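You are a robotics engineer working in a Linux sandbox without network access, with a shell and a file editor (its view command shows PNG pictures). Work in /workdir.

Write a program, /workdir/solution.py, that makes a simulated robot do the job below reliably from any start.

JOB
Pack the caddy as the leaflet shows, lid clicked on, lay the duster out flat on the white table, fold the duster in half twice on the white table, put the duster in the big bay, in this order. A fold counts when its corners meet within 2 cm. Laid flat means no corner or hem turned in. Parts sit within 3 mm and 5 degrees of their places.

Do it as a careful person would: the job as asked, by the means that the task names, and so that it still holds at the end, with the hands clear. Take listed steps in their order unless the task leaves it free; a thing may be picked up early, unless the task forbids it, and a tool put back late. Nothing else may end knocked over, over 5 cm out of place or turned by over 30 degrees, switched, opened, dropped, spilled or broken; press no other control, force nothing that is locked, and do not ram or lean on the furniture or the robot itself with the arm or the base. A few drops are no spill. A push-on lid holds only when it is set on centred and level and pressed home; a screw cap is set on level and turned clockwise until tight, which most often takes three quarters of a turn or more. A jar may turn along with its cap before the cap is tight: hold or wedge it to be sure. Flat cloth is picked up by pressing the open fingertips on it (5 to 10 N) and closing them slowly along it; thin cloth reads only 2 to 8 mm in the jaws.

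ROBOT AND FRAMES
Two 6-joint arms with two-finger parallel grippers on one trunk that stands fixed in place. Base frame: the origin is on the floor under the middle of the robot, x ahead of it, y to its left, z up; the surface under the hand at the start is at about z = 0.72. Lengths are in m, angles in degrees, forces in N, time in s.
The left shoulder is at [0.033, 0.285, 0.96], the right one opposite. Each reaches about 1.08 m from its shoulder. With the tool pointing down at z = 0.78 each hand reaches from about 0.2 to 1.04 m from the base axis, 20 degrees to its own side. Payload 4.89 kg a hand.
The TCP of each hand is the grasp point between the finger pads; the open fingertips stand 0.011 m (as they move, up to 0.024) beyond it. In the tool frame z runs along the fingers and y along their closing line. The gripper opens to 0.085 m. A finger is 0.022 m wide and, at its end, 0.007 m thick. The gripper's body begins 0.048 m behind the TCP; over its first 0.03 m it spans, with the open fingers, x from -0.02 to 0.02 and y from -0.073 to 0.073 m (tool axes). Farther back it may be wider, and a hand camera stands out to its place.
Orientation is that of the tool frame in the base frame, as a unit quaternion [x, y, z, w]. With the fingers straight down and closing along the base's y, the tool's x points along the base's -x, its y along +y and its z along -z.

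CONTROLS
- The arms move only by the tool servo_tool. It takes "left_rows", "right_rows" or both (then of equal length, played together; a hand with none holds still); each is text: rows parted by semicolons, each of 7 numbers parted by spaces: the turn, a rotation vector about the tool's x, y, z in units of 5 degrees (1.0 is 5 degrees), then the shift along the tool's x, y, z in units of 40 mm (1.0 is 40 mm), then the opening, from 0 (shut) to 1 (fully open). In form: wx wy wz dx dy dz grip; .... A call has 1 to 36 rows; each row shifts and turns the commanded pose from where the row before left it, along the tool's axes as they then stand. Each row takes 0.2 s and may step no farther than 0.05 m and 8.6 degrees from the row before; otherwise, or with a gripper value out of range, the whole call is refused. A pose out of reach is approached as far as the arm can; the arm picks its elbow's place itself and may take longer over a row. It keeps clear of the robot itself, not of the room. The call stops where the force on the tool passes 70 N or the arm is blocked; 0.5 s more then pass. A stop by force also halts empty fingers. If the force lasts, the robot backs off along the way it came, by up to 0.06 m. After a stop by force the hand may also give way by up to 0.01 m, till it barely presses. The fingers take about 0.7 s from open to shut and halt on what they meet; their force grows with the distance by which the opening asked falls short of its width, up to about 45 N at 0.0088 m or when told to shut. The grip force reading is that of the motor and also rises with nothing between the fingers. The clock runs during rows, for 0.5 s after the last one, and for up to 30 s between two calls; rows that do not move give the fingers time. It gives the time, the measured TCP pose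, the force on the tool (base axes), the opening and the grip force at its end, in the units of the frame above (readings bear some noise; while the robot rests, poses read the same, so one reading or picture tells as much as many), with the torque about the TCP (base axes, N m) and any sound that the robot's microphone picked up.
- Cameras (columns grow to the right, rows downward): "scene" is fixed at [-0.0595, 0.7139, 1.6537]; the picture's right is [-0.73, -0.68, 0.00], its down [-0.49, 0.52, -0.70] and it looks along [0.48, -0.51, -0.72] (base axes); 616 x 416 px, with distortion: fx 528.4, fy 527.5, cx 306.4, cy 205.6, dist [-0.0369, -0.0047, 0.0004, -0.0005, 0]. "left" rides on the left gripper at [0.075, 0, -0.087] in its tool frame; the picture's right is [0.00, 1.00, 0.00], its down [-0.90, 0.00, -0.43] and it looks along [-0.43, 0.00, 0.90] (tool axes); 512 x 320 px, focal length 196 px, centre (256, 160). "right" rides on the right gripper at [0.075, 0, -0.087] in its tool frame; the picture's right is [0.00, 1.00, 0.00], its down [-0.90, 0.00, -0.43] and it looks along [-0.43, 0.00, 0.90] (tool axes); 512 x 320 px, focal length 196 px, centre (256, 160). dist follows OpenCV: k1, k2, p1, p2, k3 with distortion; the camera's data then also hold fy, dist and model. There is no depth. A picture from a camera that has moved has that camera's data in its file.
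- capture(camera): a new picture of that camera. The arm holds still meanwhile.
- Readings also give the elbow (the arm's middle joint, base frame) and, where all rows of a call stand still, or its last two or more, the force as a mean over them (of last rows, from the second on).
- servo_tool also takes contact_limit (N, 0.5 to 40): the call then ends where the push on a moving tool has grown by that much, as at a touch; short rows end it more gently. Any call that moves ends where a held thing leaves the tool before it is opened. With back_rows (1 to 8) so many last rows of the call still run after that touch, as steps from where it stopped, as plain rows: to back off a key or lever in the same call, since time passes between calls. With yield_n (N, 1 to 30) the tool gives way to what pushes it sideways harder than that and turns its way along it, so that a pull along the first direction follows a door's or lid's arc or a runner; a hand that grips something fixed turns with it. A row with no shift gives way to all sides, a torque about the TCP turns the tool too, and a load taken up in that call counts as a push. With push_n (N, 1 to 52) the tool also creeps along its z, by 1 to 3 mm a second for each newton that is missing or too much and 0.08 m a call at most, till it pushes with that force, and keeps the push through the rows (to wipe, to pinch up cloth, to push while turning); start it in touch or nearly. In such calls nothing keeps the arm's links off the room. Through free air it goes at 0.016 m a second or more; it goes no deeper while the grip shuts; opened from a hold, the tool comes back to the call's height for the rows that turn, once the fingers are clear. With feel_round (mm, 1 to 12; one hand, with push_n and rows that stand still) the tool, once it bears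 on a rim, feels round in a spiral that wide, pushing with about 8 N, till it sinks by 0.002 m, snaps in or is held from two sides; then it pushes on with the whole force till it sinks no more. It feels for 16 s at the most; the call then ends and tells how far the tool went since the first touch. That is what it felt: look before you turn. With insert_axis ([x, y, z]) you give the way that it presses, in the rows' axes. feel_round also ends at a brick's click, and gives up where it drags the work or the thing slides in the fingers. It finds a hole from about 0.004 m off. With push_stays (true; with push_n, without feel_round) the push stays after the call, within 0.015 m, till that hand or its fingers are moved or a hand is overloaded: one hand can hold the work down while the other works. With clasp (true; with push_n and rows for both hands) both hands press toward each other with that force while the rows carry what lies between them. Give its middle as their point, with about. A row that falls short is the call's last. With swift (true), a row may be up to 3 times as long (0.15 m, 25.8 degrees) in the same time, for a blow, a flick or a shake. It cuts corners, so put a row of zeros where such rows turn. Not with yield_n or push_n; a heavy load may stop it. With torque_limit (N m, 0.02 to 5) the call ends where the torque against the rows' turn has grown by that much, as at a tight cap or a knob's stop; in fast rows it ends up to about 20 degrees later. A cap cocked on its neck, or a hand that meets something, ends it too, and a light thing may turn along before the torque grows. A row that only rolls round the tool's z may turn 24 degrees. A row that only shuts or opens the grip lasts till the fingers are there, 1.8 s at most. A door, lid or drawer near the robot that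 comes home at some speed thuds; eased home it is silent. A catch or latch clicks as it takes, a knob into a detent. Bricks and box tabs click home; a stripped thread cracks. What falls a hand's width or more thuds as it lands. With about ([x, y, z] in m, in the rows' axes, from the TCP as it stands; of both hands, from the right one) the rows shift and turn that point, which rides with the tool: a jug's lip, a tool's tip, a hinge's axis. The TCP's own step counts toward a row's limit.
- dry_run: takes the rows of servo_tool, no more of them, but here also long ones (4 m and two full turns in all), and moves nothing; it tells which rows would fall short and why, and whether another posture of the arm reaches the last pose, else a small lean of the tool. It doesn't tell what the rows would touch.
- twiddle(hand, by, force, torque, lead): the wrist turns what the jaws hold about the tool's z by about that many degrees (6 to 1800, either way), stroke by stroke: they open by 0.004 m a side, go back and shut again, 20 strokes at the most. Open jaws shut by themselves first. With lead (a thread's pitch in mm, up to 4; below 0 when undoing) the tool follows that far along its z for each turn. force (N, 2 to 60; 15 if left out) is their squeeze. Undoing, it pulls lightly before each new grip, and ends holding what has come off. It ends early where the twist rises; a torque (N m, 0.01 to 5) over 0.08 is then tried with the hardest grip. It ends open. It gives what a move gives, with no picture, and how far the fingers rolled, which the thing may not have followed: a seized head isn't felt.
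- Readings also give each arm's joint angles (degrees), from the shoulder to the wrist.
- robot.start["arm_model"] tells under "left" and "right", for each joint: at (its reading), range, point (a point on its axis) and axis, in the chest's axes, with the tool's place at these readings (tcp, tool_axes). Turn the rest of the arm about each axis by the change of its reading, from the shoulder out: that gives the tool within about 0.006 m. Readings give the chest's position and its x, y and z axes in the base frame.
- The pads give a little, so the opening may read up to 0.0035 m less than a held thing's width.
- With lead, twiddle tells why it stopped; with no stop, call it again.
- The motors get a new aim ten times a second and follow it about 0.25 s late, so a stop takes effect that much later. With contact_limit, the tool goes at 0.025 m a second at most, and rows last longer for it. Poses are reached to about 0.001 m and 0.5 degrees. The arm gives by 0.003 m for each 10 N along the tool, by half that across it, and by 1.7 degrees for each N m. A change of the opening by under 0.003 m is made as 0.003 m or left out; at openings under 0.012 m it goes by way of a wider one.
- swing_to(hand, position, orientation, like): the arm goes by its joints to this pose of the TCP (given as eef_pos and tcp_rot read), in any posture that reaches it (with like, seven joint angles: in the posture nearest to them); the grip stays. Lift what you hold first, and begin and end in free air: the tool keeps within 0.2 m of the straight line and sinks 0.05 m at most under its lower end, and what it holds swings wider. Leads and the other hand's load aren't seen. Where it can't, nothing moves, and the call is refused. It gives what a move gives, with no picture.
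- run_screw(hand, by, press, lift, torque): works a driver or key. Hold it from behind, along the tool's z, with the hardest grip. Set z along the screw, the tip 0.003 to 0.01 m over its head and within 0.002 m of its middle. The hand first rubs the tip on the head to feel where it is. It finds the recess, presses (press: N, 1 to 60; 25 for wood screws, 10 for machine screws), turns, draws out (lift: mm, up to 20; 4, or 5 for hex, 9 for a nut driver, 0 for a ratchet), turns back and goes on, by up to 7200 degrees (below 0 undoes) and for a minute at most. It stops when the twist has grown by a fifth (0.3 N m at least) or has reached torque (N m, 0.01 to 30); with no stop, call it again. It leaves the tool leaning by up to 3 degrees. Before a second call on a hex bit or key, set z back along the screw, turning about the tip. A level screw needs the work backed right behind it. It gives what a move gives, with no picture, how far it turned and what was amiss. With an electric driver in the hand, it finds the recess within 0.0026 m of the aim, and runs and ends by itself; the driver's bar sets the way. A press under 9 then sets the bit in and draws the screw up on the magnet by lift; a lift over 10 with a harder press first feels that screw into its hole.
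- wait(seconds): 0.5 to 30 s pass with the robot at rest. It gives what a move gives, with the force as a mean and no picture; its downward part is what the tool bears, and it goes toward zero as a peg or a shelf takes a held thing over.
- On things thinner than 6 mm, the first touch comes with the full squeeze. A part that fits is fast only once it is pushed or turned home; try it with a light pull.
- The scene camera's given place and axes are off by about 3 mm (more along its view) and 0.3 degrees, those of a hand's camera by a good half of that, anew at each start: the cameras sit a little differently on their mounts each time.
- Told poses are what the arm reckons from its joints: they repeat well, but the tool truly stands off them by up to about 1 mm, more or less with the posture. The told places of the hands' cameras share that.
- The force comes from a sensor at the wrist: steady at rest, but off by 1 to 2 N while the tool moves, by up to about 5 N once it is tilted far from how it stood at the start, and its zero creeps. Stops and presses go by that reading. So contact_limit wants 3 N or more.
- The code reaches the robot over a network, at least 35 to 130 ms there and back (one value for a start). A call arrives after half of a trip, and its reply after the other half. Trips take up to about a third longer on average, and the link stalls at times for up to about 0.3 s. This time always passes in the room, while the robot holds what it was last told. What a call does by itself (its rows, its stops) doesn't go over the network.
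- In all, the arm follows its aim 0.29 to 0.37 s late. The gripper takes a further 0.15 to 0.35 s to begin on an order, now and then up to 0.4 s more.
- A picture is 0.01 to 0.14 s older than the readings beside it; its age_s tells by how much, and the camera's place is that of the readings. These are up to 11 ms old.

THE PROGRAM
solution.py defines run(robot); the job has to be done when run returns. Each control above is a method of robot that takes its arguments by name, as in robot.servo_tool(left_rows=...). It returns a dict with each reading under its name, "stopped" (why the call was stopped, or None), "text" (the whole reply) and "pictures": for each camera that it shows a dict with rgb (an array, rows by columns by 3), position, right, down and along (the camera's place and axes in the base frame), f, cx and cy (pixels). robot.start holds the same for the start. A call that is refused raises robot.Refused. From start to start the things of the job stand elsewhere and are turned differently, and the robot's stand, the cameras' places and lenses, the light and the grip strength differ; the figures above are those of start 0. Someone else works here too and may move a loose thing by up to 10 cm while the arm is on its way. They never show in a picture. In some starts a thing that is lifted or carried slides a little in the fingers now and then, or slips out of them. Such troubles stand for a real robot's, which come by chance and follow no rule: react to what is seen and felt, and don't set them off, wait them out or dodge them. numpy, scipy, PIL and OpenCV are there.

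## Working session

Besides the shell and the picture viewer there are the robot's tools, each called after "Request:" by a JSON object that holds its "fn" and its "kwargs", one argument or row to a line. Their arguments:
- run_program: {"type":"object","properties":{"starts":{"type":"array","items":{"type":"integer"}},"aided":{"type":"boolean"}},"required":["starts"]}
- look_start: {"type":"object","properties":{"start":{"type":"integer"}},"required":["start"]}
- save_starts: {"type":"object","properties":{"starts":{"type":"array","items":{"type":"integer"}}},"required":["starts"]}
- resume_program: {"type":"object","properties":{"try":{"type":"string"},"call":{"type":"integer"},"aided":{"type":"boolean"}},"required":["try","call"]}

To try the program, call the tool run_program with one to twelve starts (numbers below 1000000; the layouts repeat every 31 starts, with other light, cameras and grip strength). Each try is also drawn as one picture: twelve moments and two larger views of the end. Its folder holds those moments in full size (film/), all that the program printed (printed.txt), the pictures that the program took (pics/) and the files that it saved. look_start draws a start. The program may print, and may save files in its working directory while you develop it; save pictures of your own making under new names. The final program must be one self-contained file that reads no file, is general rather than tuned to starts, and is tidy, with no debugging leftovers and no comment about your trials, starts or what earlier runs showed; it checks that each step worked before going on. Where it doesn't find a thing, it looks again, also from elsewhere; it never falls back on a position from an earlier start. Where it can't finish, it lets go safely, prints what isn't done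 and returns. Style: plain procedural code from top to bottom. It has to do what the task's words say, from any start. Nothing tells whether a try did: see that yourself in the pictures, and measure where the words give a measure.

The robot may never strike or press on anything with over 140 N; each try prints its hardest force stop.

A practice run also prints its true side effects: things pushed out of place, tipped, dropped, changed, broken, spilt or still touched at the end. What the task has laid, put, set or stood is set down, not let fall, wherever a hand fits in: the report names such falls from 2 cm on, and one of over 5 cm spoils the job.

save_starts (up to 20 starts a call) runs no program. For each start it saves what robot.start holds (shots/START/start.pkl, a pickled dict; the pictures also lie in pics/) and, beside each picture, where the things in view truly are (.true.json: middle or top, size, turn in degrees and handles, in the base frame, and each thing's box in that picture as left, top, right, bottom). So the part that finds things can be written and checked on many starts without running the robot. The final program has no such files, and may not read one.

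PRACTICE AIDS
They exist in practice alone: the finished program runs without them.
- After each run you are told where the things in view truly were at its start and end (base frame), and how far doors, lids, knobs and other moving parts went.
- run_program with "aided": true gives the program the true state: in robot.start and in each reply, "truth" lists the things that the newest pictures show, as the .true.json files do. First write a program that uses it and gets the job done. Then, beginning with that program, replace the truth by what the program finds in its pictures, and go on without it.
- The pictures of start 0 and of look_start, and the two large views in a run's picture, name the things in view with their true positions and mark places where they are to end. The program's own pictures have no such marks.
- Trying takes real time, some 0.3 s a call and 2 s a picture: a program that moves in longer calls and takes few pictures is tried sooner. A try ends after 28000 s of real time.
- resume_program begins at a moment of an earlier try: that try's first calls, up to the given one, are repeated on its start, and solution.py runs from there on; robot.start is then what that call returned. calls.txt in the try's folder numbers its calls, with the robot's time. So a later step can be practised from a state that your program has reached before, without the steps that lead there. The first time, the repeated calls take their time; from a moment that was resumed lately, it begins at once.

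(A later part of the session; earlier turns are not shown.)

```bash
cd /workdir && cat src/f_duster.py dev/x4.py dev/wrap.py dev/build.py dev/env.py dev/vc.py
```

```text
# ---------------------------------------------------------------- handling cloth
# A grip is where to pinch: {"at": the middle of the jaws, "out": the way they close, "gap": their opening}.

def tips_pose(xy, z, yaw, lean, gap):
    """The pose that puts the lowest edge of the fingertips at height z over xy."""
    p = pose(xy, z, yaw, lean)
    frame = axes(p)
    p[:3] -= frame[:, 2] * tip_length(gap)
    return raised(p, 0.011 * abs(frame[2, 0]) + (gap / 2 + 0.007) * abs(frame[2, 1]))


def tips(hand):
    p = where(hand)
    return p[:3] + axes(p)[:, 2] * tip_length(width(hand))


def press_pose(hand, xy, z, yaw, gap, lean=(0.0, 0.0)):
    """A pose with both fingertips level over xy, leaning only as far as reach asks; None if there is none."""
    way = toward(yaw) * math.copysign(1.0, toward(yaw) @ outward(hand, np.asarray(xy)))
    for extra in range(0, 26, 5):
        p = tips_pose(xy, z, yaw, np.array(lean) + way * extra, gap)
        if reachable(hand, p):
            return p
    return None


def shifted(p, by):
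    return p + [by[0], by[1], 0, 0, 0, 0]


def spun(v, degrees):
    return toward(degrees) * v[0] + leftward(toward(degrees)) * v[1]


def rest_pose(hand):
    return pose([0.45, 0.45 * SIDE[hand] - (0.12 if hand == "right" else 0.0)], 1.08)


def plan_carry(grips, goal, across, apart=0.0):
    """Poses to take the grips, one a hand, and turn them till the line from the right one to the left one
    heads `across`, with their middle at `goal`. Gives None where the arms cannot do that."""
    line = grips["left"]["at"] - grips["right"]["at"]
    spin = wrap(across - heading(line))
    if abs(wrap(heading(line) - 90)) > 112:
        return None
    plan = {"spin": spin, "cost": abs(spin) / 90}
    for hand, grip in grips.items():
        lean = -SIDE[hand] * unit(line) * apart
        end = goal + SIDE[hand] * toward(across) * length(line) / 2
        options = []
        for yaw in wrap(heading(grip["out"]) - 90, 180) + np.array([-180, 0, 180]):
            start = press_pose(hand, grip["at"], TABLE_Z + 0.007, yaw, grip["gap"], lean)
            finish = press_pose(hand, end, TABLE_Z + 0.005, yaw + spin, 0.0, spun(lean, spin))
            facing = -SIDE[hand] * toward(yaw) @ unit(line) < -0.3 and length(line) < 0.2
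            if start is not None and finish is not None and not facing:
                options.append((max(abs(yaw), abs(yaw + spin)) / 180 + length(start[4:] - lean) / 15, start))
        if not options:
            return None
        cost, plan[hand] = min(options, key=lambda option: option[0])
        plan["cost"] += cost
    return plan


def hover(robot, poses, gaps):
    """Bring the hands over their poses, open as far as their grips want."""
    now["opening"].update(gaps)
    routes = {hand: [at_height(p, max(0.88, where(hand)[2] - 0.15)), raised(p, 0.07)] for hand, p in poses.items()}
    for hand in HANDS:
        if hand not in poses and miss(hand, rest_pose(hand)) > 0.02:
            routes[hand] = [at_height(where(hand), max(1.0, where(hand)[2])), rest_pose(hand)]
    go(robot, routes)


def pinch(robot, hand, p, gap):
    """Press the open fingertips on the cloth and close them slowly. Tells whether cloth is between them."""
    go(robot, {hand: p}, opening=gap, speed=0.15)
    closing = [(p, gap * (1 - k / PINCH_ROWS)) for k in range(1, PINCH_ROWS + 1)]
    play(robot, {hand: [(p, gap)] * 4 + closing}, push_n=PINCH_PUSH)
    move(robot, {hand: raised(where(hand), 0.006)}, rest=1)
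    log("PINCH", hand, gap, PINCH_ROWS, PINCH_PUSH, width(hand))  # dev
    return width(hand) > 0.001


def spread(robot, hand, out, gap):
    """Undo a pinch: press the fingertips down and open them, the outer one smoothing the cloth outward."""
    p = where(hand)
    opening = [(shifted(p, out * gap / 2 * k / 4), gap * k / 4) for k in range(1, 5)]
    play(robot, {hand: [(p, 0.0)] * 3 + opening}, push_n=SPREAD_PUSH)
    move(robot, {hand: raised(where(hand), 0.03)})


def let_go(robot, hands, way, gap=0.04):
    """Open the jaws just over the table, the leading finger moving on along `way`, and rise."""
    paths = {}
    for hand in hands:
        p = where(hand)
        paths[hand] = [(shifted(p, way * gap / 2 * k / 3), gap * k / 3) for k in range(1, 4)]
        paths[hand] += [(raised(paths[hand][-1][0], rise), gap) for rise in (0.0, 0.01, 0.03, 0.06)]
    play(robot, paths)


def carry_pose(hand, xy, z, yaw, lean):
    return leaned_to_reach(hand, tips_pose(xy, z, yaw, lean, 0.0))


def lay_by_two(robot, goal, across, way, hang, span, apart=0.0, stretch=False):
    """Lift what the two hands hold till it hangs, then draw it down onto the table along `way`, to `goal`."""
    line = (tips("left") - tips("right"))[:2]
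    middle = (tips("left") + tips("right"))[:2] / 2
    yaws = {hand: where(hand)[3] - heading(line) for hand in HANDS}

    def both(centre, z, angle, distance, placing=False):
        poses = {}
        for hand in HANDS:
            side = SIDE[hand] * toward(angle)
            spot = (centre + side * distance / 2, z, yaws[hand] + angle)
            poses[hand] = press_pose(hand, *spot, 0.0, -side * apart) if placing else None
            if poses[hand] is None:
                poses[hand] = carry_pose(hand, *spot, -side * apart)
        return poses

    def through(stations, **options):
        go(robot, {hand: [station[hand] for station in stations] for hand in HANDS}, **options)

    top, start = TABLE_Z + hang + 0.02, goal - way * (hang + 0.06)
    first, spin = heading(line), wrap(across - heading(line))
    slack = min(length(line), span) - 0.004
    through([both(middle, TABLE_Z + hang * 0.8, first, slack)]
            + [both(middle + (start - middle) * k, top, first + spin * k, slack) for k in (0.34, 0.67, 1.0)], speed=0.18)
    across = first + spin
    if stretch:
        move(robot, both(start, top, across, span - 0.012), rest=1)
        move(robot, both(start, top, across, span + 0.04), contact_limit=3)
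        span = length((tips("left") - tips("right"))[:2]) - 0.004
        log("SPAN", span)  # dev
    if min(width(hand) for hand in HANDS) < 0.0005:
        raise Trouble("the duster slipped")
    through([both(start, top, across, span), both(goal - way * 0.035, TABLE_Z + 0.014, across, span, True),
             both(goal, TABLE_Z + 0.006, across, span, True)], speed=0.14)


def corner_grip(corner, gap):
    return {"at": corner["point"] - corner["out"] * (CORNER_INSET + gap / 2), "out": corner["out"], "gap": gap}


def take_grips(robot, plan, grips):
    hover(robot, {hand: plan[hand] for hand in grips}, {hand: grip["gap"] for hand, grip in grips.items()})
    for hand, grip in grips.items():
        if not pinch(robot, hand, plan[hand], grip["gap"]):
            raise Trouble("the pinch caught nothing")


def drop_everything(robot):
    """Put down whatever cloth is held, where it hangs, and lift the hands."""
    holding = [hand for hand in HANDS if 0.0005 < width(hand) and now["opening"][hand] < 0.001]
    if holding:
        move(robot, {hand: raised(where(hand), min(0.0, TABLE_Z + 0.02 - tips(hand)[2])) for hand in holding}, speed=0.15)
    set_jaws(robot, HANDS, 0.05, 2)
    move(robot, {hand: at_height(where(hand), max(0.86, where(hand)[2])) for hand in HANDS})


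# ---------------------------------------------------------------- laying the duster out

def look_at_duster(robot):
    middle = now["duster"]
    for height in (0.46, 0.46, 0.58):
        look = viewpoint("right", middle, height)
        routes = {"left": rest_pose("left"), "right": look}
        go(robot, {hand: [at_height(where(hand), max(where(hand)[2], 0.92)), p] for hand, p in routes.items()},
           opening=FULL_OPEN, rest=1)
        outline = duster_outline([snap(robot, "right")], middle, 0.4)
        if outline is not None:
            found = (outline.min(0) + outline.max(0)) / 2
            now["duster"] = found
            if abs(found[0] - middle[0]) + np.ptp(outline[:, 0]) / 2 < 0.5 * height:
                return outline
            middle = found
    if outline is None:
        raise Trouble("the duster is not to be seen")
    return outline


def corner_doubt(corner):
    """Near 0 for a clean corner of the duster; larger where it looks more like the end of a fold."""
    return abs(corner["angle"] - 90) / 20 + corner["blunt"] / 0.004 + corner["crooked"] / 0.002


def hem_pairs(outline, corners):
    """Pairs of corners that look like the two ends of one hem, each with its doubt."""
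    pairs = []
    for a in corners:
        for b in corners:
            steps = (b["index"] - a["index"]) % len(outline)
            chord = b["point"] - a["point"]
            if not (0.245 < length(chord) < 0.32 and steps < 400):
                continue
            walk = np.roll(outline, -a["index"], axis=0)
            inward = leftward(unit(chord))
            bulge = (walk[:steps] - a["point"]) @ inward
            squareness = [abs(wrap(heading(leg) - heading(inward))) for leg in
                          (fit_line(walk[-70:-15][::-1])[1], fit_line(walk[steps + 15:steps + 70])[1])]
            doubt = (abs(length(chord) - 0.295) / 0.015 + max(0.0, -bulge.min() - 0.004) / 0.008 + max(0.0, bulge.max() - 0.004) / 0.02
                     + sum(max(0.0, angle - 4) for angle in squareness) / 12 + (corner_doubt(a) + corner_doubt(b)) / 4)
            ends = [dict(a, out=unit(-unit(chord) - inward)), dict(b, out=unit(unit(chord) - inward))]
            pairs.append((doubt, ends, -inward))
    return sorted(pairs, key=lambda pair: pair[0])


def plan_lay(grips, normal, hang, lead):
    """The cheaper way to hold two grips and draw the cloth down with `normal` leading, onto the work spot."""
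    plans = []
    for left, right in (grips, grips[::-1]):
        held = {"left": left, "right": right}
        way = np.array([math.copysign(1.0, -leftward(left["at"] - right["at"]) @ normal), 0.0])
        goal = now["spot"] + way * lead - [0.0, max(0.0, length(left["at"] - right["at"]) - 0.26) / 2]
        plan = plan_carry(held, goal, 90.0)
        if plan:
            plans.append(dict(plan, grips=held, way=way, goal=goal, hang=hang))
    return min(plans, key=lambda plan: plan["cost"]) if plans else None


def lay_as_planned(robot, plan, span, stretch):
    take_grips(robot, plan, plan["grips"])
    now["duster"] = now["spot"]
    lay_by_two(robot, plan["goal"], 90.0, plan["way"], plan["hang"], span, stretch=stretch)
    for hand, grip in plan["grips"].items():
        spread(robot, hand, spun(grip["out"], plan["spin"]), grip["gap"] + SPREAD_MORE)


def drag_out(robot, grip):
    """Lift the duster by one corner till it hangs, and draw it out along the table."""
    way = np.array([0.0, -1.0])
    goal = now["spot"] + [0.03, -0.23]
    spin = wrap(heading(way) - heading(grip["out"]))
    options = []
    for yaw in wrap(heading(grip["out"]) - 90, 180) + np.array([-180, 0, 180]):
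        start = press_pose("right", grip["at"], TABLE_Z + 0.008, yaw, grip["gap"])
        if start is not None:
            options.append((abs(yaw), start, 180.0 * round(wrap(yaw + spin) / 180)))
    if not options:
        raise Trouble("the duster is out of reach")
    _, start, yaw = min(options, key=lambda option: option[0])
    yaw = math.copysign(150.0, start[3]) if yaw else 0.0
    take_grips(robot, {"right": start}, {"right": grip})
    now["duster"] = goal - way * 0.17
    top = carry_pose("right", goal - way * 0.45, TABLE_Z + 0.41, yaw, (0, 0))
    go(robot, {"right": [at_height(where("right"), 0.98), top]})
    go(robot, {"right": [carry_pose("right", goal - way * 0.04, TABLE_Z + 0.016, yaw, (0, 0)),
                         carry_pose("right", goal, TABLE_Z + 0.006, yaw, (0, 0))]}, speed=0.16)
    spread(robot, "right", toward(yaw + 90) * math.copysign(1.0, toward(yaw + 90) @ way), grip["gap"] + SPREAD_MORE)


def plan_skew_lay(outline, corners, gap):
    """For a duster drawn out along a diagonal: hold one end, and a hem a little way from the other end."""
    if len(corners) < 2:
        return None
    ends = max(((a, b) for a in corners for b in corners), key=lambda pair: length(pair[0]["point"] - pair[1]["point"]))
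    if length(ends[0]["point"] - ends[1]["point"]) < 0.35:
        return None
    plans = []
    for held, far in (ends, ends[::-1]):
        for side, way in enumerate((1, -1)):
            reach = int(1000 * np.clip(far["hems"][side] - 0.015, 0.05, 0.09))
            middle, along, _ = fit_line(outline[(far["index"] + way * np.arange(reach - 12, reach + 12)) % len(outline)])
            out = -way * leftward(along)
            grips = [corner_grip(held, gap), corner_grip({"point": middle, "out": out}, gap)]
            normal = leftward(unit(grips[0]["at"] - grips[1]["at"]))
            plan = plan_lay(grips, normal * math.copysign(1.0, normal @ out), 0.22, 0.11)
            if plan:
                plans.append((plan["cost"] / 4 + corner_doubt(far) - reach / 20, plan))
    return min(plans, key=lambda plan: plan[0])[1] if plans else None


def is_flat(sheet):
    return (np.abs(sheet["sides"] - DUSTER_SIDE).max() < 0.013 and sheet["corner gaps"].max() < 0.012
            and sheet["hem gaps"].max() < 0.008)


def lay_out_flat(robot):
    last, gap = None, PINCH_GAP
    for _ in range(7):
        outline = look_at_duster(robot)
        sheet = fit_sheet(outline)
        log("SHEET", sheet["area"], sheet["sides"], sheet["corner gaps"], sheet["hem gaps"])  # dev
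        if is_flat(sheet):
            return sheet
        corners = outline_corners(outline)
        try:
            plans = [(doubt, plan_lay([corner_grip(end, gap) for end in ends], normal, 0.27, 0.11))
                     for doubt, ends, normal in hem_pairs(outline, corners) if doubt < 4]
            plans = [(doubt + plan["cost"] / 3, plan) for doubt, plan in plans if plan]
            skew = plan_skew_lay(outline, corners, gap) if last == "drag" else None
            log("CHOICE", [round(p[0], 1) for p in hem_pairs(outline, corners)], [round(p[0], 1) for p in plans], bool(skew))  # dev
            if plans:
                last = "lay"
                span = DUSTER_SIDE - 1.41 * (CORNER_INSET + gap)
                lay_as_planned(robot, min(plans, key=lambda plan: plan[0])[1], span, True)
            elif skew:
                last = "skew"
                lay_as_planned(robot, skew, length(skew["grips"]["left"]["at"] - skew["grips"]["right"]["at"]), False)
            else:
                last = "drag"
                middle = outline.mean(0)
                corner = min(corners, key=lambda c: corner_doubt(c) - length(c["point"] - middle) / 0.05)
                drag_out(robot, corner_grip(corner, gap + 0.006))
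            gap = PINCH_GAP
        except Trouble as trouble:
            log("TROUBLE", trouble)  # dev
            drop_everything(robot)
            last, gap = None, min(gap + 0.01, 0.06)
    raise Trouble("the duster would not lie flat")


# ---------------------------------------------------------------- folding

def fold_in_half(robot, sheet, across, way, gap, apart):
    """Pinch both ends of the middle line, lift till the halves hang together, and draw them down."""
    corners = sheet["corners"]
    middles = (corners + np.roll(corners, -1, axis=0)) / 2
    plans = []
    for i in range(4):
        if sheet["sides"][i] < sheet["sides"].max() - 0.05:
            continue
        line = unit(middles[i] - middles[i - 2])
        grips = {"left": {"at": middles[i] - line * 0.016, "out": leftward(line), "gap": gap},
                 "right": {"at": middles[i - 2] + line * 0.016, "out": leftward(line), "gap": gap}}
        goal = now["spot"] + way * 0.07
        plan = plan_carry(grips, goal, across, apart)
        if plan:
            plans.append(dict(plan, grips=grips, goal=goal))
    if not plans:
        raise Trouble("the duster's middle line is out of reach")
    plan = min(plans, key=lambda plan: plan["cost"])
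    take_grips(robot, plan, plan["grips"])
    snap(robot, "left"); snap(robot, "right")  # dev
    span = length(plan["grips"]["left"]["at"] - plan["grips"]["right"]["at"])
    now["duster"] = now["spot"]
    lay_by_two(robot, plan["goal"], across, way, DUSTER_SIDE / 2 - gap / 2, span, apart)
    let_go(robot, HANDS, way)
def meet(tag):
    K = np.array(TRUTH['duster']['own_corners'])
    log('MEET', tag, sorted(round(length(K[i] - K[j]) * 1000) for i in range(4) for j in range(i)), TRUTH['duster']['lies_open'], TRUTH['duster']['top_z'])
def site_from_truth():
    T = np.array(TRUTH['white table']['top']); near = T[0] - 0.304
    yl = min([TRUTH[n]['centre'][1] for n in ('little wax tin', 'cork block', 'red wax lid', 'brush holder') if n in TRUTH]) - 0.06
    now['spot'] = np.array([max(near + 0.19, 0.56), yl - 0.15]); now['duster'] = np.array(TRUTH['duster']['centre'][:2])
def run(robot):
    global PINCH_ROWS, PINCH_PUSH, PINCH_GAP, SPREAD_PUSH, SPREAD_MORE, CORNER_INSET
    begin(robot)
    seed = int(robot.start['pictures']['scene']['rgb'].astype(int).sum()); rng = np.random.default_rng(seed)
    PINCH_ROWS = int(rng.choice([4, 8])); PINCH_PUSH = 8; PINCH_GAP = float(rng.choice([0.034, 0.044])); SPREAD_PUSH = 4; SPREAD_MORE = 0.012; CORNER_INSET = 0.009
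    log('PARAMS', PINCH_ROWS, PINCH_GAP)
    site_from_truth()
    sheet = lay_out_flat(robot); meet('flat')
    fold_in_half(robot, sheet, 165.0, toward(75), 0.05, 0.0)
    sheet = fit_sheet(look_at_duster(robot)); meet('fold1'); log("SHEET", sheet["area"], sheet["sides"], sheet["corner gaps"], sheet["hem gaps"])
    fold_in_half(robot, sheet, 90.0, toward(180), 0.06, 14.0)
    sheet = fit_sheet(look_at_duster(robot)); meet('fold2'); log("SHEET", sheet["area"], sheet["sides"], sheet["corner gaps"], sheet["hem gaps"])


# ---- development only
import pickle, traceback, time as _time
_log = open('log.txt', 'w')
_views = []
TRUTH = {}
def log(*a):
    print(*[np.round(x, 4).tolist() if isinstance(x, np.ndarray) else (round(x, 4) if isinstance(x, float) else x) for x in a], file=_log, flush=True)
def print_(*a):
    log('PRINT', *a); print(*a)
class Logged:
    def __init__(self, robot):
        self.robot = robot; self.start = robot.start; self.Refused = robot.Refused; self.n = 0
        for t in robot.start.get('truth', []): TRUTH[t['name']] = t
    def __getattr__(self, name):
        def call(**kw):
            r = getattr(self.robot, name)(**kw)
            self.n += 1
            for t in r.get('truth', []): TRUTH[t['name']] = t
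            who = '<'.join(f.name for f in traceback.extract_stack()[-2:-7:-1] if f.name not in ('play', 'move', 'go', 'run', '<module>', '_run', 'snap'))
            if name == 'capture':
                d = [t for t in r.get('truth', []) if t['name'] == 'duster']
                log('#%d' % self.n, 'capture', len(_views), kw['camera'], who, *([d[0]['own_corners'], d[0]['lies_open'], d[0]['top_z']] if d else []))
            else:
                s = ''
                for h in HANDS:
                    if h + '_rows' in kw or (name != 'servo_tool' and h + '_eef_pos' in r):
                        if h + '_eef_pos' not in r: continue
                        p = pose_from_axes(np.array(r[h + '_eef_pos']), Rotation.from_quat(r[h + '_tcp_rot']).as_matrix(), 0)
                        s += ' %s%d[%.4f %.4f %.4f|%.1f %.1f %.1f] F%s w%.4f' % (h[0].upper(), kw.get(h + '_rows', '').count(';') + 1, *p, r[h + '_force'], r[h + '_grip_width'])
                extra = [l for l in r['text'].split('\n') if not l.startswith(('clock', 'left_', 'right_', 'chest', 'left joints', 'right joints'))]
                log('#%d' % self.n, r.get('clock'), who, {k: v for k, v in kw.items() if not k.endswith('_rows')} or '', s, *extra)
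            return r
        return call
_snap = snap
def snap(robot, hand):
    v = _snap(robot, hand)
    _views.append({**{k: x for k, x in v.items() if k not in ('colour', 'free', 'rgb')}, 'png': cv2.imencode('.png', v['rgb'])[1], 'truth': dict(TRUTH), 'call': robot.n,
                   'who': [f.name for f in traceback.extract_stack()[-2:-7:-1]]})
    return v
_run = run
def run(robot):
    try:
        _run(Logged(robot))
    except Exception:
        log(traceback.format_exc()); print(traceback.format_exc().splitlines()[-1][:200])
    finally:
        pickle.dump(_views, open('views.pkl', 'wb'))
import sys,glob
parts=[a for a in sys.argv[1:] if a!='final']
src=sorted(glob.glob('/workdir/src/*.py'))
s=''.join(open(f).read() for f in src)
if 'final' in sys.argv:
    s=''.join(l for l in s.splitlines(True) if not l.rstrip().endswith('# dev'))
else:
    s+=''.join('\n\n'+open(f).read() for f in parts)+open('/workdir/dev/wrap.py').read()
open('/workdir/solution.py','w').write(s)
compile(s,'solution.py','exec')
import glob,pickle,sys,json,os
sys.path.insert(0,'/workdir/dev')
from mont import mont
def log(*a): pass
for f in sorted(glob.glob('/workdir/src/*.py')): exec(compile(open(f).read(),f,'exec'))
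now['shoulder']={h:np.array([0.06,0.42*SIDE[h],0.96]) for h in HANDS}
def views(run):
    V=pickle.load(open(run+'/views.pkl','rb'))
    for v in V:
        v['rgb']=cv2.imdecode(v['png'],1); v['free']=gripper_free(v); v['colour']=balanced(v)
    return V
def runs(n): return sorted(glob.glob('/workdir/runs/%03d_*'%n),key=lambda d:(len(d),d))
def show(colour):
    return np.ascontiguousarray(np.clip(colour[::-1,::-1,::-1]*200,0,255).astype(np.uint8))
def px(grid,p):
    c=(np.asarray(p)[:2]-grid['low'])/grid['cell']
    return (int(round(grid['shape'][1]-1-c[1])),int(round(grid['shape'][0]-1-c[0])))
from env import *
# cloth views of a run: vc.py run [scale] [first] [last]
n=int(sys.argv[1]); sc=float(sys.argv[2]) if len(sys.argv)>2 else 0.55
rows=[]
for d in runs(n):
    ims=[]
    for i,v in enumerate(views(d)):
        if 'duster' not in v['truth'] or v['position'][2]<1.0: continue
        t=v['truth']['duster']; c=np.array(t['centre'][:2]); g=make_grid(c-[0.2,0.25],c+[0.2,0.25],0.001)
        im=show(from_above(v,g,CLOTH_Z)[0]); o=duster_outline([v],c)
        for k in t['own_corners']: cv2.circle(im,px(g,k),6,(0,0,255) if k[2]<0.7225 else (255,0,0),2)
        if o is not None:
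            for k in outline_corners(o):
                if k['angle']<130: cv2.putText(im,'%d'%k['angle'],px(g,k['point']+k['out']*0.015+[-0.005,0.015]),0,0.6,(0,100,0),2)
        cv2.putText(im,'%s.%d %.2f'%(d.split('start')[1],i,t['lies_open']),(2,24),0,0.8,(0,0,0),2)
        ims.append(im)
    rows.append(ims)
w=max(map(len,rows)); mont([r[i] if i<len(r) else np.zeros_like(rows[0][0]) for r in rows for i in range(w)],'/workdir/view/a.png',w,sc)
```

```bash
cd /workdir && cat dev/x1.py && python3 dev/vc.py 7 0.5 && cp view/a.png view/b.png && python3 dev/vc.py 10 0.45 && cat shots/0/pics/000_scene.true.json | head -c 5000
```

```text
def pinch_pose(hand, edge, out, gap, near_yaw=0.0):
    yaw = near_yaw + wrap(heading(out) - 90 - near_yaw, 180)
    return pose(edge + out * (0.005 - gap / 2), TABLE_Z + tip_length(gap) + 0.005, yaw)

def pinch(robot, spots, gap=0.04, pin=0.0):
    """spots: hand -> (edge point, outward, final outward heading)"""
    P = {h: pinch_pose(h, e, o, gap, -wrap(f - heading(o)) / 2) for h, (e, o, f) in spots.items()}
    go(robot, {h: [at_height(p, max(0.84, where(h)[2] - 0.1)), at_height(p, 0.79), p] for h, p in P.items()}, opening=gap)
    paths = {}
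    for h, p in P.items():
        o = spots[h][1]
        paths[h] = [(p, gap)] * 4 + [(np.concatenate([p[:2] - o * (pin * gap / 2 + 0.0005) * k / 6, p[2:]]), gap * (1 - k / 6)) for k in range(1, 7)]
    play(robot, paths, push_n=6)
    go(robot, {h: raised(where(h), 0.03) for h in P}, rest=1)
    return {h: heading(spots[h][1]) - P[h][3] for h in P}

def release(robot, outs, gap=0.045):
    paths = {}
    for h, o in outs.items():
        p = where(h)
        paths[h] = [(np.concatenate([p[:2] + o * 0.01 * k / 3, p[2:]]), gap * k / 3) for k in (1, 2, 3)]
        q = paths[h][-1][0]
        paths[h] += [(q, gap), (raised(q, 0.01), gap), (raised(q, 0.04), gap), (raised(q, 0.08), gap)]
    play(robot, paths)

PARK = {'left': pose([0.42, 0.38], 1.05), 'right': pose([0.42, -0.6], 1.05)}
def look(robot, c, tag):
    go(robot, {'left': PARK['left'], 'right': viewpoint('right', c, 0.46)}, opening=FULL_OPEN, rest=1)
    v = snap(robot, 'right')
    o = duster_outline([v], c)
    K = outline_corners(o)
    log(tag, 'area', signed_area(o))
    return o, K

def cscore(k):
    return abs(k['angle'] - 90) / 20 + k['blunt'] / 0.002 + k['crooked'] / 0.001

def drag_one(robot, k, end, d):
    off = pinch(robot, {'right': (k['point'], k['out'], heading(d))})['right']
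    y0 = where('right')[3]
    yaw = y0 + wrap(heading(d) - off - y0)
    top = TABLE_Z + 0.024 + 0.41
    go(robot, {'right': [at_height(where('right'), 0.95), pose(end - d * 0.46, top, yaw)]})
    go(robot, {'right': [pose(end - d * 0.04, TABLE_Z + 0.04, yaw), pose(end, TABLE_Z + 0.028, yaw)]}, speed=0.16)
    release(robot, {'right': d})

def drag_two(robot, a, b, span, hang, ways, near, ymid):
    """a, b: (edge, out). left gets the one with more y"""
    if a[0][1] < b[0][1]: a, b = b, a
    spin = wrap(90 - heading(a[0] - b[0]))
    spots = {'left': (a[0], a[1], heading(a[1]) + spin), 'right': (b[0], b[1], heading(b[1]) + spin)}
    off = pinch(robot, spots)
    d = np.array([np.sign(toward(heading(ways) + spin)[0]), 0.0])
    yaw = {h: where(h)[3] + spin for h in HANDS}
    sep = length(where('left')[:2] - where('right')[:2])
    end = near + 0.05 if d[0] < 0 else near + 0.04 + hang
    top = TABLE_Z + 0.024 + hang
    def both(x, z, s): return {h: leaned_to_reach(h, pose([x, ymid + SIDE[h] * s / 2], z, yaw[h])) for h in HANDS}
    A = both(end - d[0] * (hang + 0.05), top, min(sep, span))
    go(robot, {h: [at_height(where(h), 0.92), A[h]] for h in HANDS})
    move(robot, both(end - d[0] * (hang + 0.05), top, span), rest=2)
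    A, B = both(end - d[0] * 0.04, TABLE_Z + 0.04, span), both(end, TABLE_Z + 0.028, span)
    go(robot, {h: [A[h], B[h]] for h in HANDS}, speed=0.16)
    release(robot, {h: toward(off[h] + yaw[h]) for h in HANDS})
    return np.array([end - d[0] * hang / 2, ymid])

def run(robot):
    begin(robot)
    T = np.array(TRUTH['white table']['top']); near = T[0] - 0.304
    c = np.array(TRUTH['duster']['centre'][:2])
    o, K = look(robot, c, 'R0')
    k = min(K, key=cscore)
    x = near + 0.18; yl, yr = T[1] - 0.12, T[1] - 0.5
    drag_one(robot, k, np.array([x, yr]), np.array([0, -1.0]))
    c = np.array([x, (yl + yr) / 2])
    o, K = look(robot, c, 'R1')
    k = max(K, key=lambda k: k['point'][1] - 0.003 * cscore(k))
    drag_one(robot, k, np.array([x, yl]), np.array([0, 1.0]))
    o, K = look(robot, c, 'R2')
    A = max(K, key=lambda k: k['point'][1] - 0.003 * cscore(k)); C = min(K, key=lambda k: k['point'][1] + 0.003 * cscore(k))
    s = int(np.argmax(C['hems'])); n = int(np.clip(C['hems'][s] - 0.015, 0.05, 0.09) * 1000)
    seg = o[(C['index'] + (1 - 2 * s) * np.arange(n - 12, n + 12)) % len(o)]
    m, t, _ = fit_line(seg); out = -leftward(t) * (1 - 2 * s)
    ways = leftward(unit(A['point'] - m)); ways *= np.sign(ways @ out)
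    c = drag_two(robot, (A['point'], A['out']), (m, out), length(A['point'] - m) - 0.03, 0.23, ways, near, T[1] - 0.28)
    o, K = look(robot, c, 'R3')
    for r in (4, 5):
        pairs = [(cscore(a) + cscore(b) + abs(length(a['tip'] - b['tip']) - 0.295) / 0.005 + abs(abs(wrap(heading(a['out']) - heading(b['out']))) - 90) / 15 + abs(unit(a['tip'] - b['tip'])[0]), i, j)
                 for i, a in enumerate(K) for j, b in enumerate(K[:i])]
        sc, i, j = min(pairs); a, b = K[i], K[j]; log('pair', sc, a['point'], b['point'])
        c = drag_two(robot, (a['point'], a['out']), (b['point'], b['out']), 0.25, 0.28, a['out'] + b['out'], near, T[1] - 0.25)
        o, K = look(robot, c, 'R%d' % r)
        if signed_area(o) > 0.085: break
{"time_s": 0.0, "things": [{"name": "little wax tin", "centre": [0.292, 0.03, 0.736], "size": [0.052, 0.052, 0.033], "yaw": 120.0, "tilt": 0, "foot_top_z": [0.72, 0.753], "box": [391, 241, 416, 268]}, {"name": "cork block", "centre": [0.388, 0.03, 0.735], "size": [0.035, 0.05, 0.03], "yaw": -6.0, "tilt": 0, "foot_top_z": [0.72, 0.75], "box": [356, 221, 382, 246]}, {"name": "dark filler stick", "centre": [0.547, 0.043, 0.755], "size": [0.014, 0.014, 0.06], "yaw": -90.0, "tilt": 0, "foot_top_z": [0.725, 0.785], "box": [311, 185, 319, 204]}, {"name": "wax brush", "centre": [0.497, 0.043, 0.767], "size": [0.019, 0.019, 0.084], "yaw": -90.0, "tilt": 0, "foot_top_z": [0.725, 0.809], "box": [326, 189, 335, 214]}, {"name": "red wax lid", "centre": [0.557, -0.062, 0.725], "size": [0.054, 0.053, 0.011], "yaw": 7.0, "tilt": 0, "foot_top_z": [0.72, 0.731], "box": [329, 173, 350, 191]}, {"name": "duster", "centre": [0.465, -0.225, 0.744], "corners": [[0.454, -0.365, 0.721], [0.499, -0.342, 0.726], [0.408, -0.071, 0.735], [0.385, -0.092, 0.722]], "top_z":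 0.779, "own_corners": [[0.506, -0.272, 0.721], [0.454, -0.365, 0.721], [0.537, -0.259, 0.735], [0.399, -0.083, 0.721]], "lies_open": 0.21, "box": [378, 143, 413, 210]}, {"name": "white table", "top": [0.517, -0.06, 0.72], "size": [1.19, 0.608], "yaw": -90.0}, {"name": "big bay", "top": [0.444, 0.21, 0.725], "size": [0.198, 0.216], "yaw": -90.0}, {"name": "caddy leaflet", "centre": [0.718, 0.281, 0.853], "size": [0.42, 0.193, 0.265], "yaw": -91.0, "tilt": 0, "foot_top_z": [0.72, 0.985], "box": [65, 92, 286, 299]}, {"name": "brush holder", "centre": [0.522, 0.043, 0.73], "size": [0.044, 0.09, 0.02], "yaw": -90.0, "tilt": 0, "foot_top_z": [0.72, 0.74], "box": [302, 196, 342, 226]}, {"name": "polishing caddy", "centre": [0.408, 0.21, 0.734], "size": [0.212, 0.302, 0.028], "yaw": -90.0, "tilt": 0, "foot_top_z": [0.72, 0.748], "box": [225, 210, 396, 354]}]}
```

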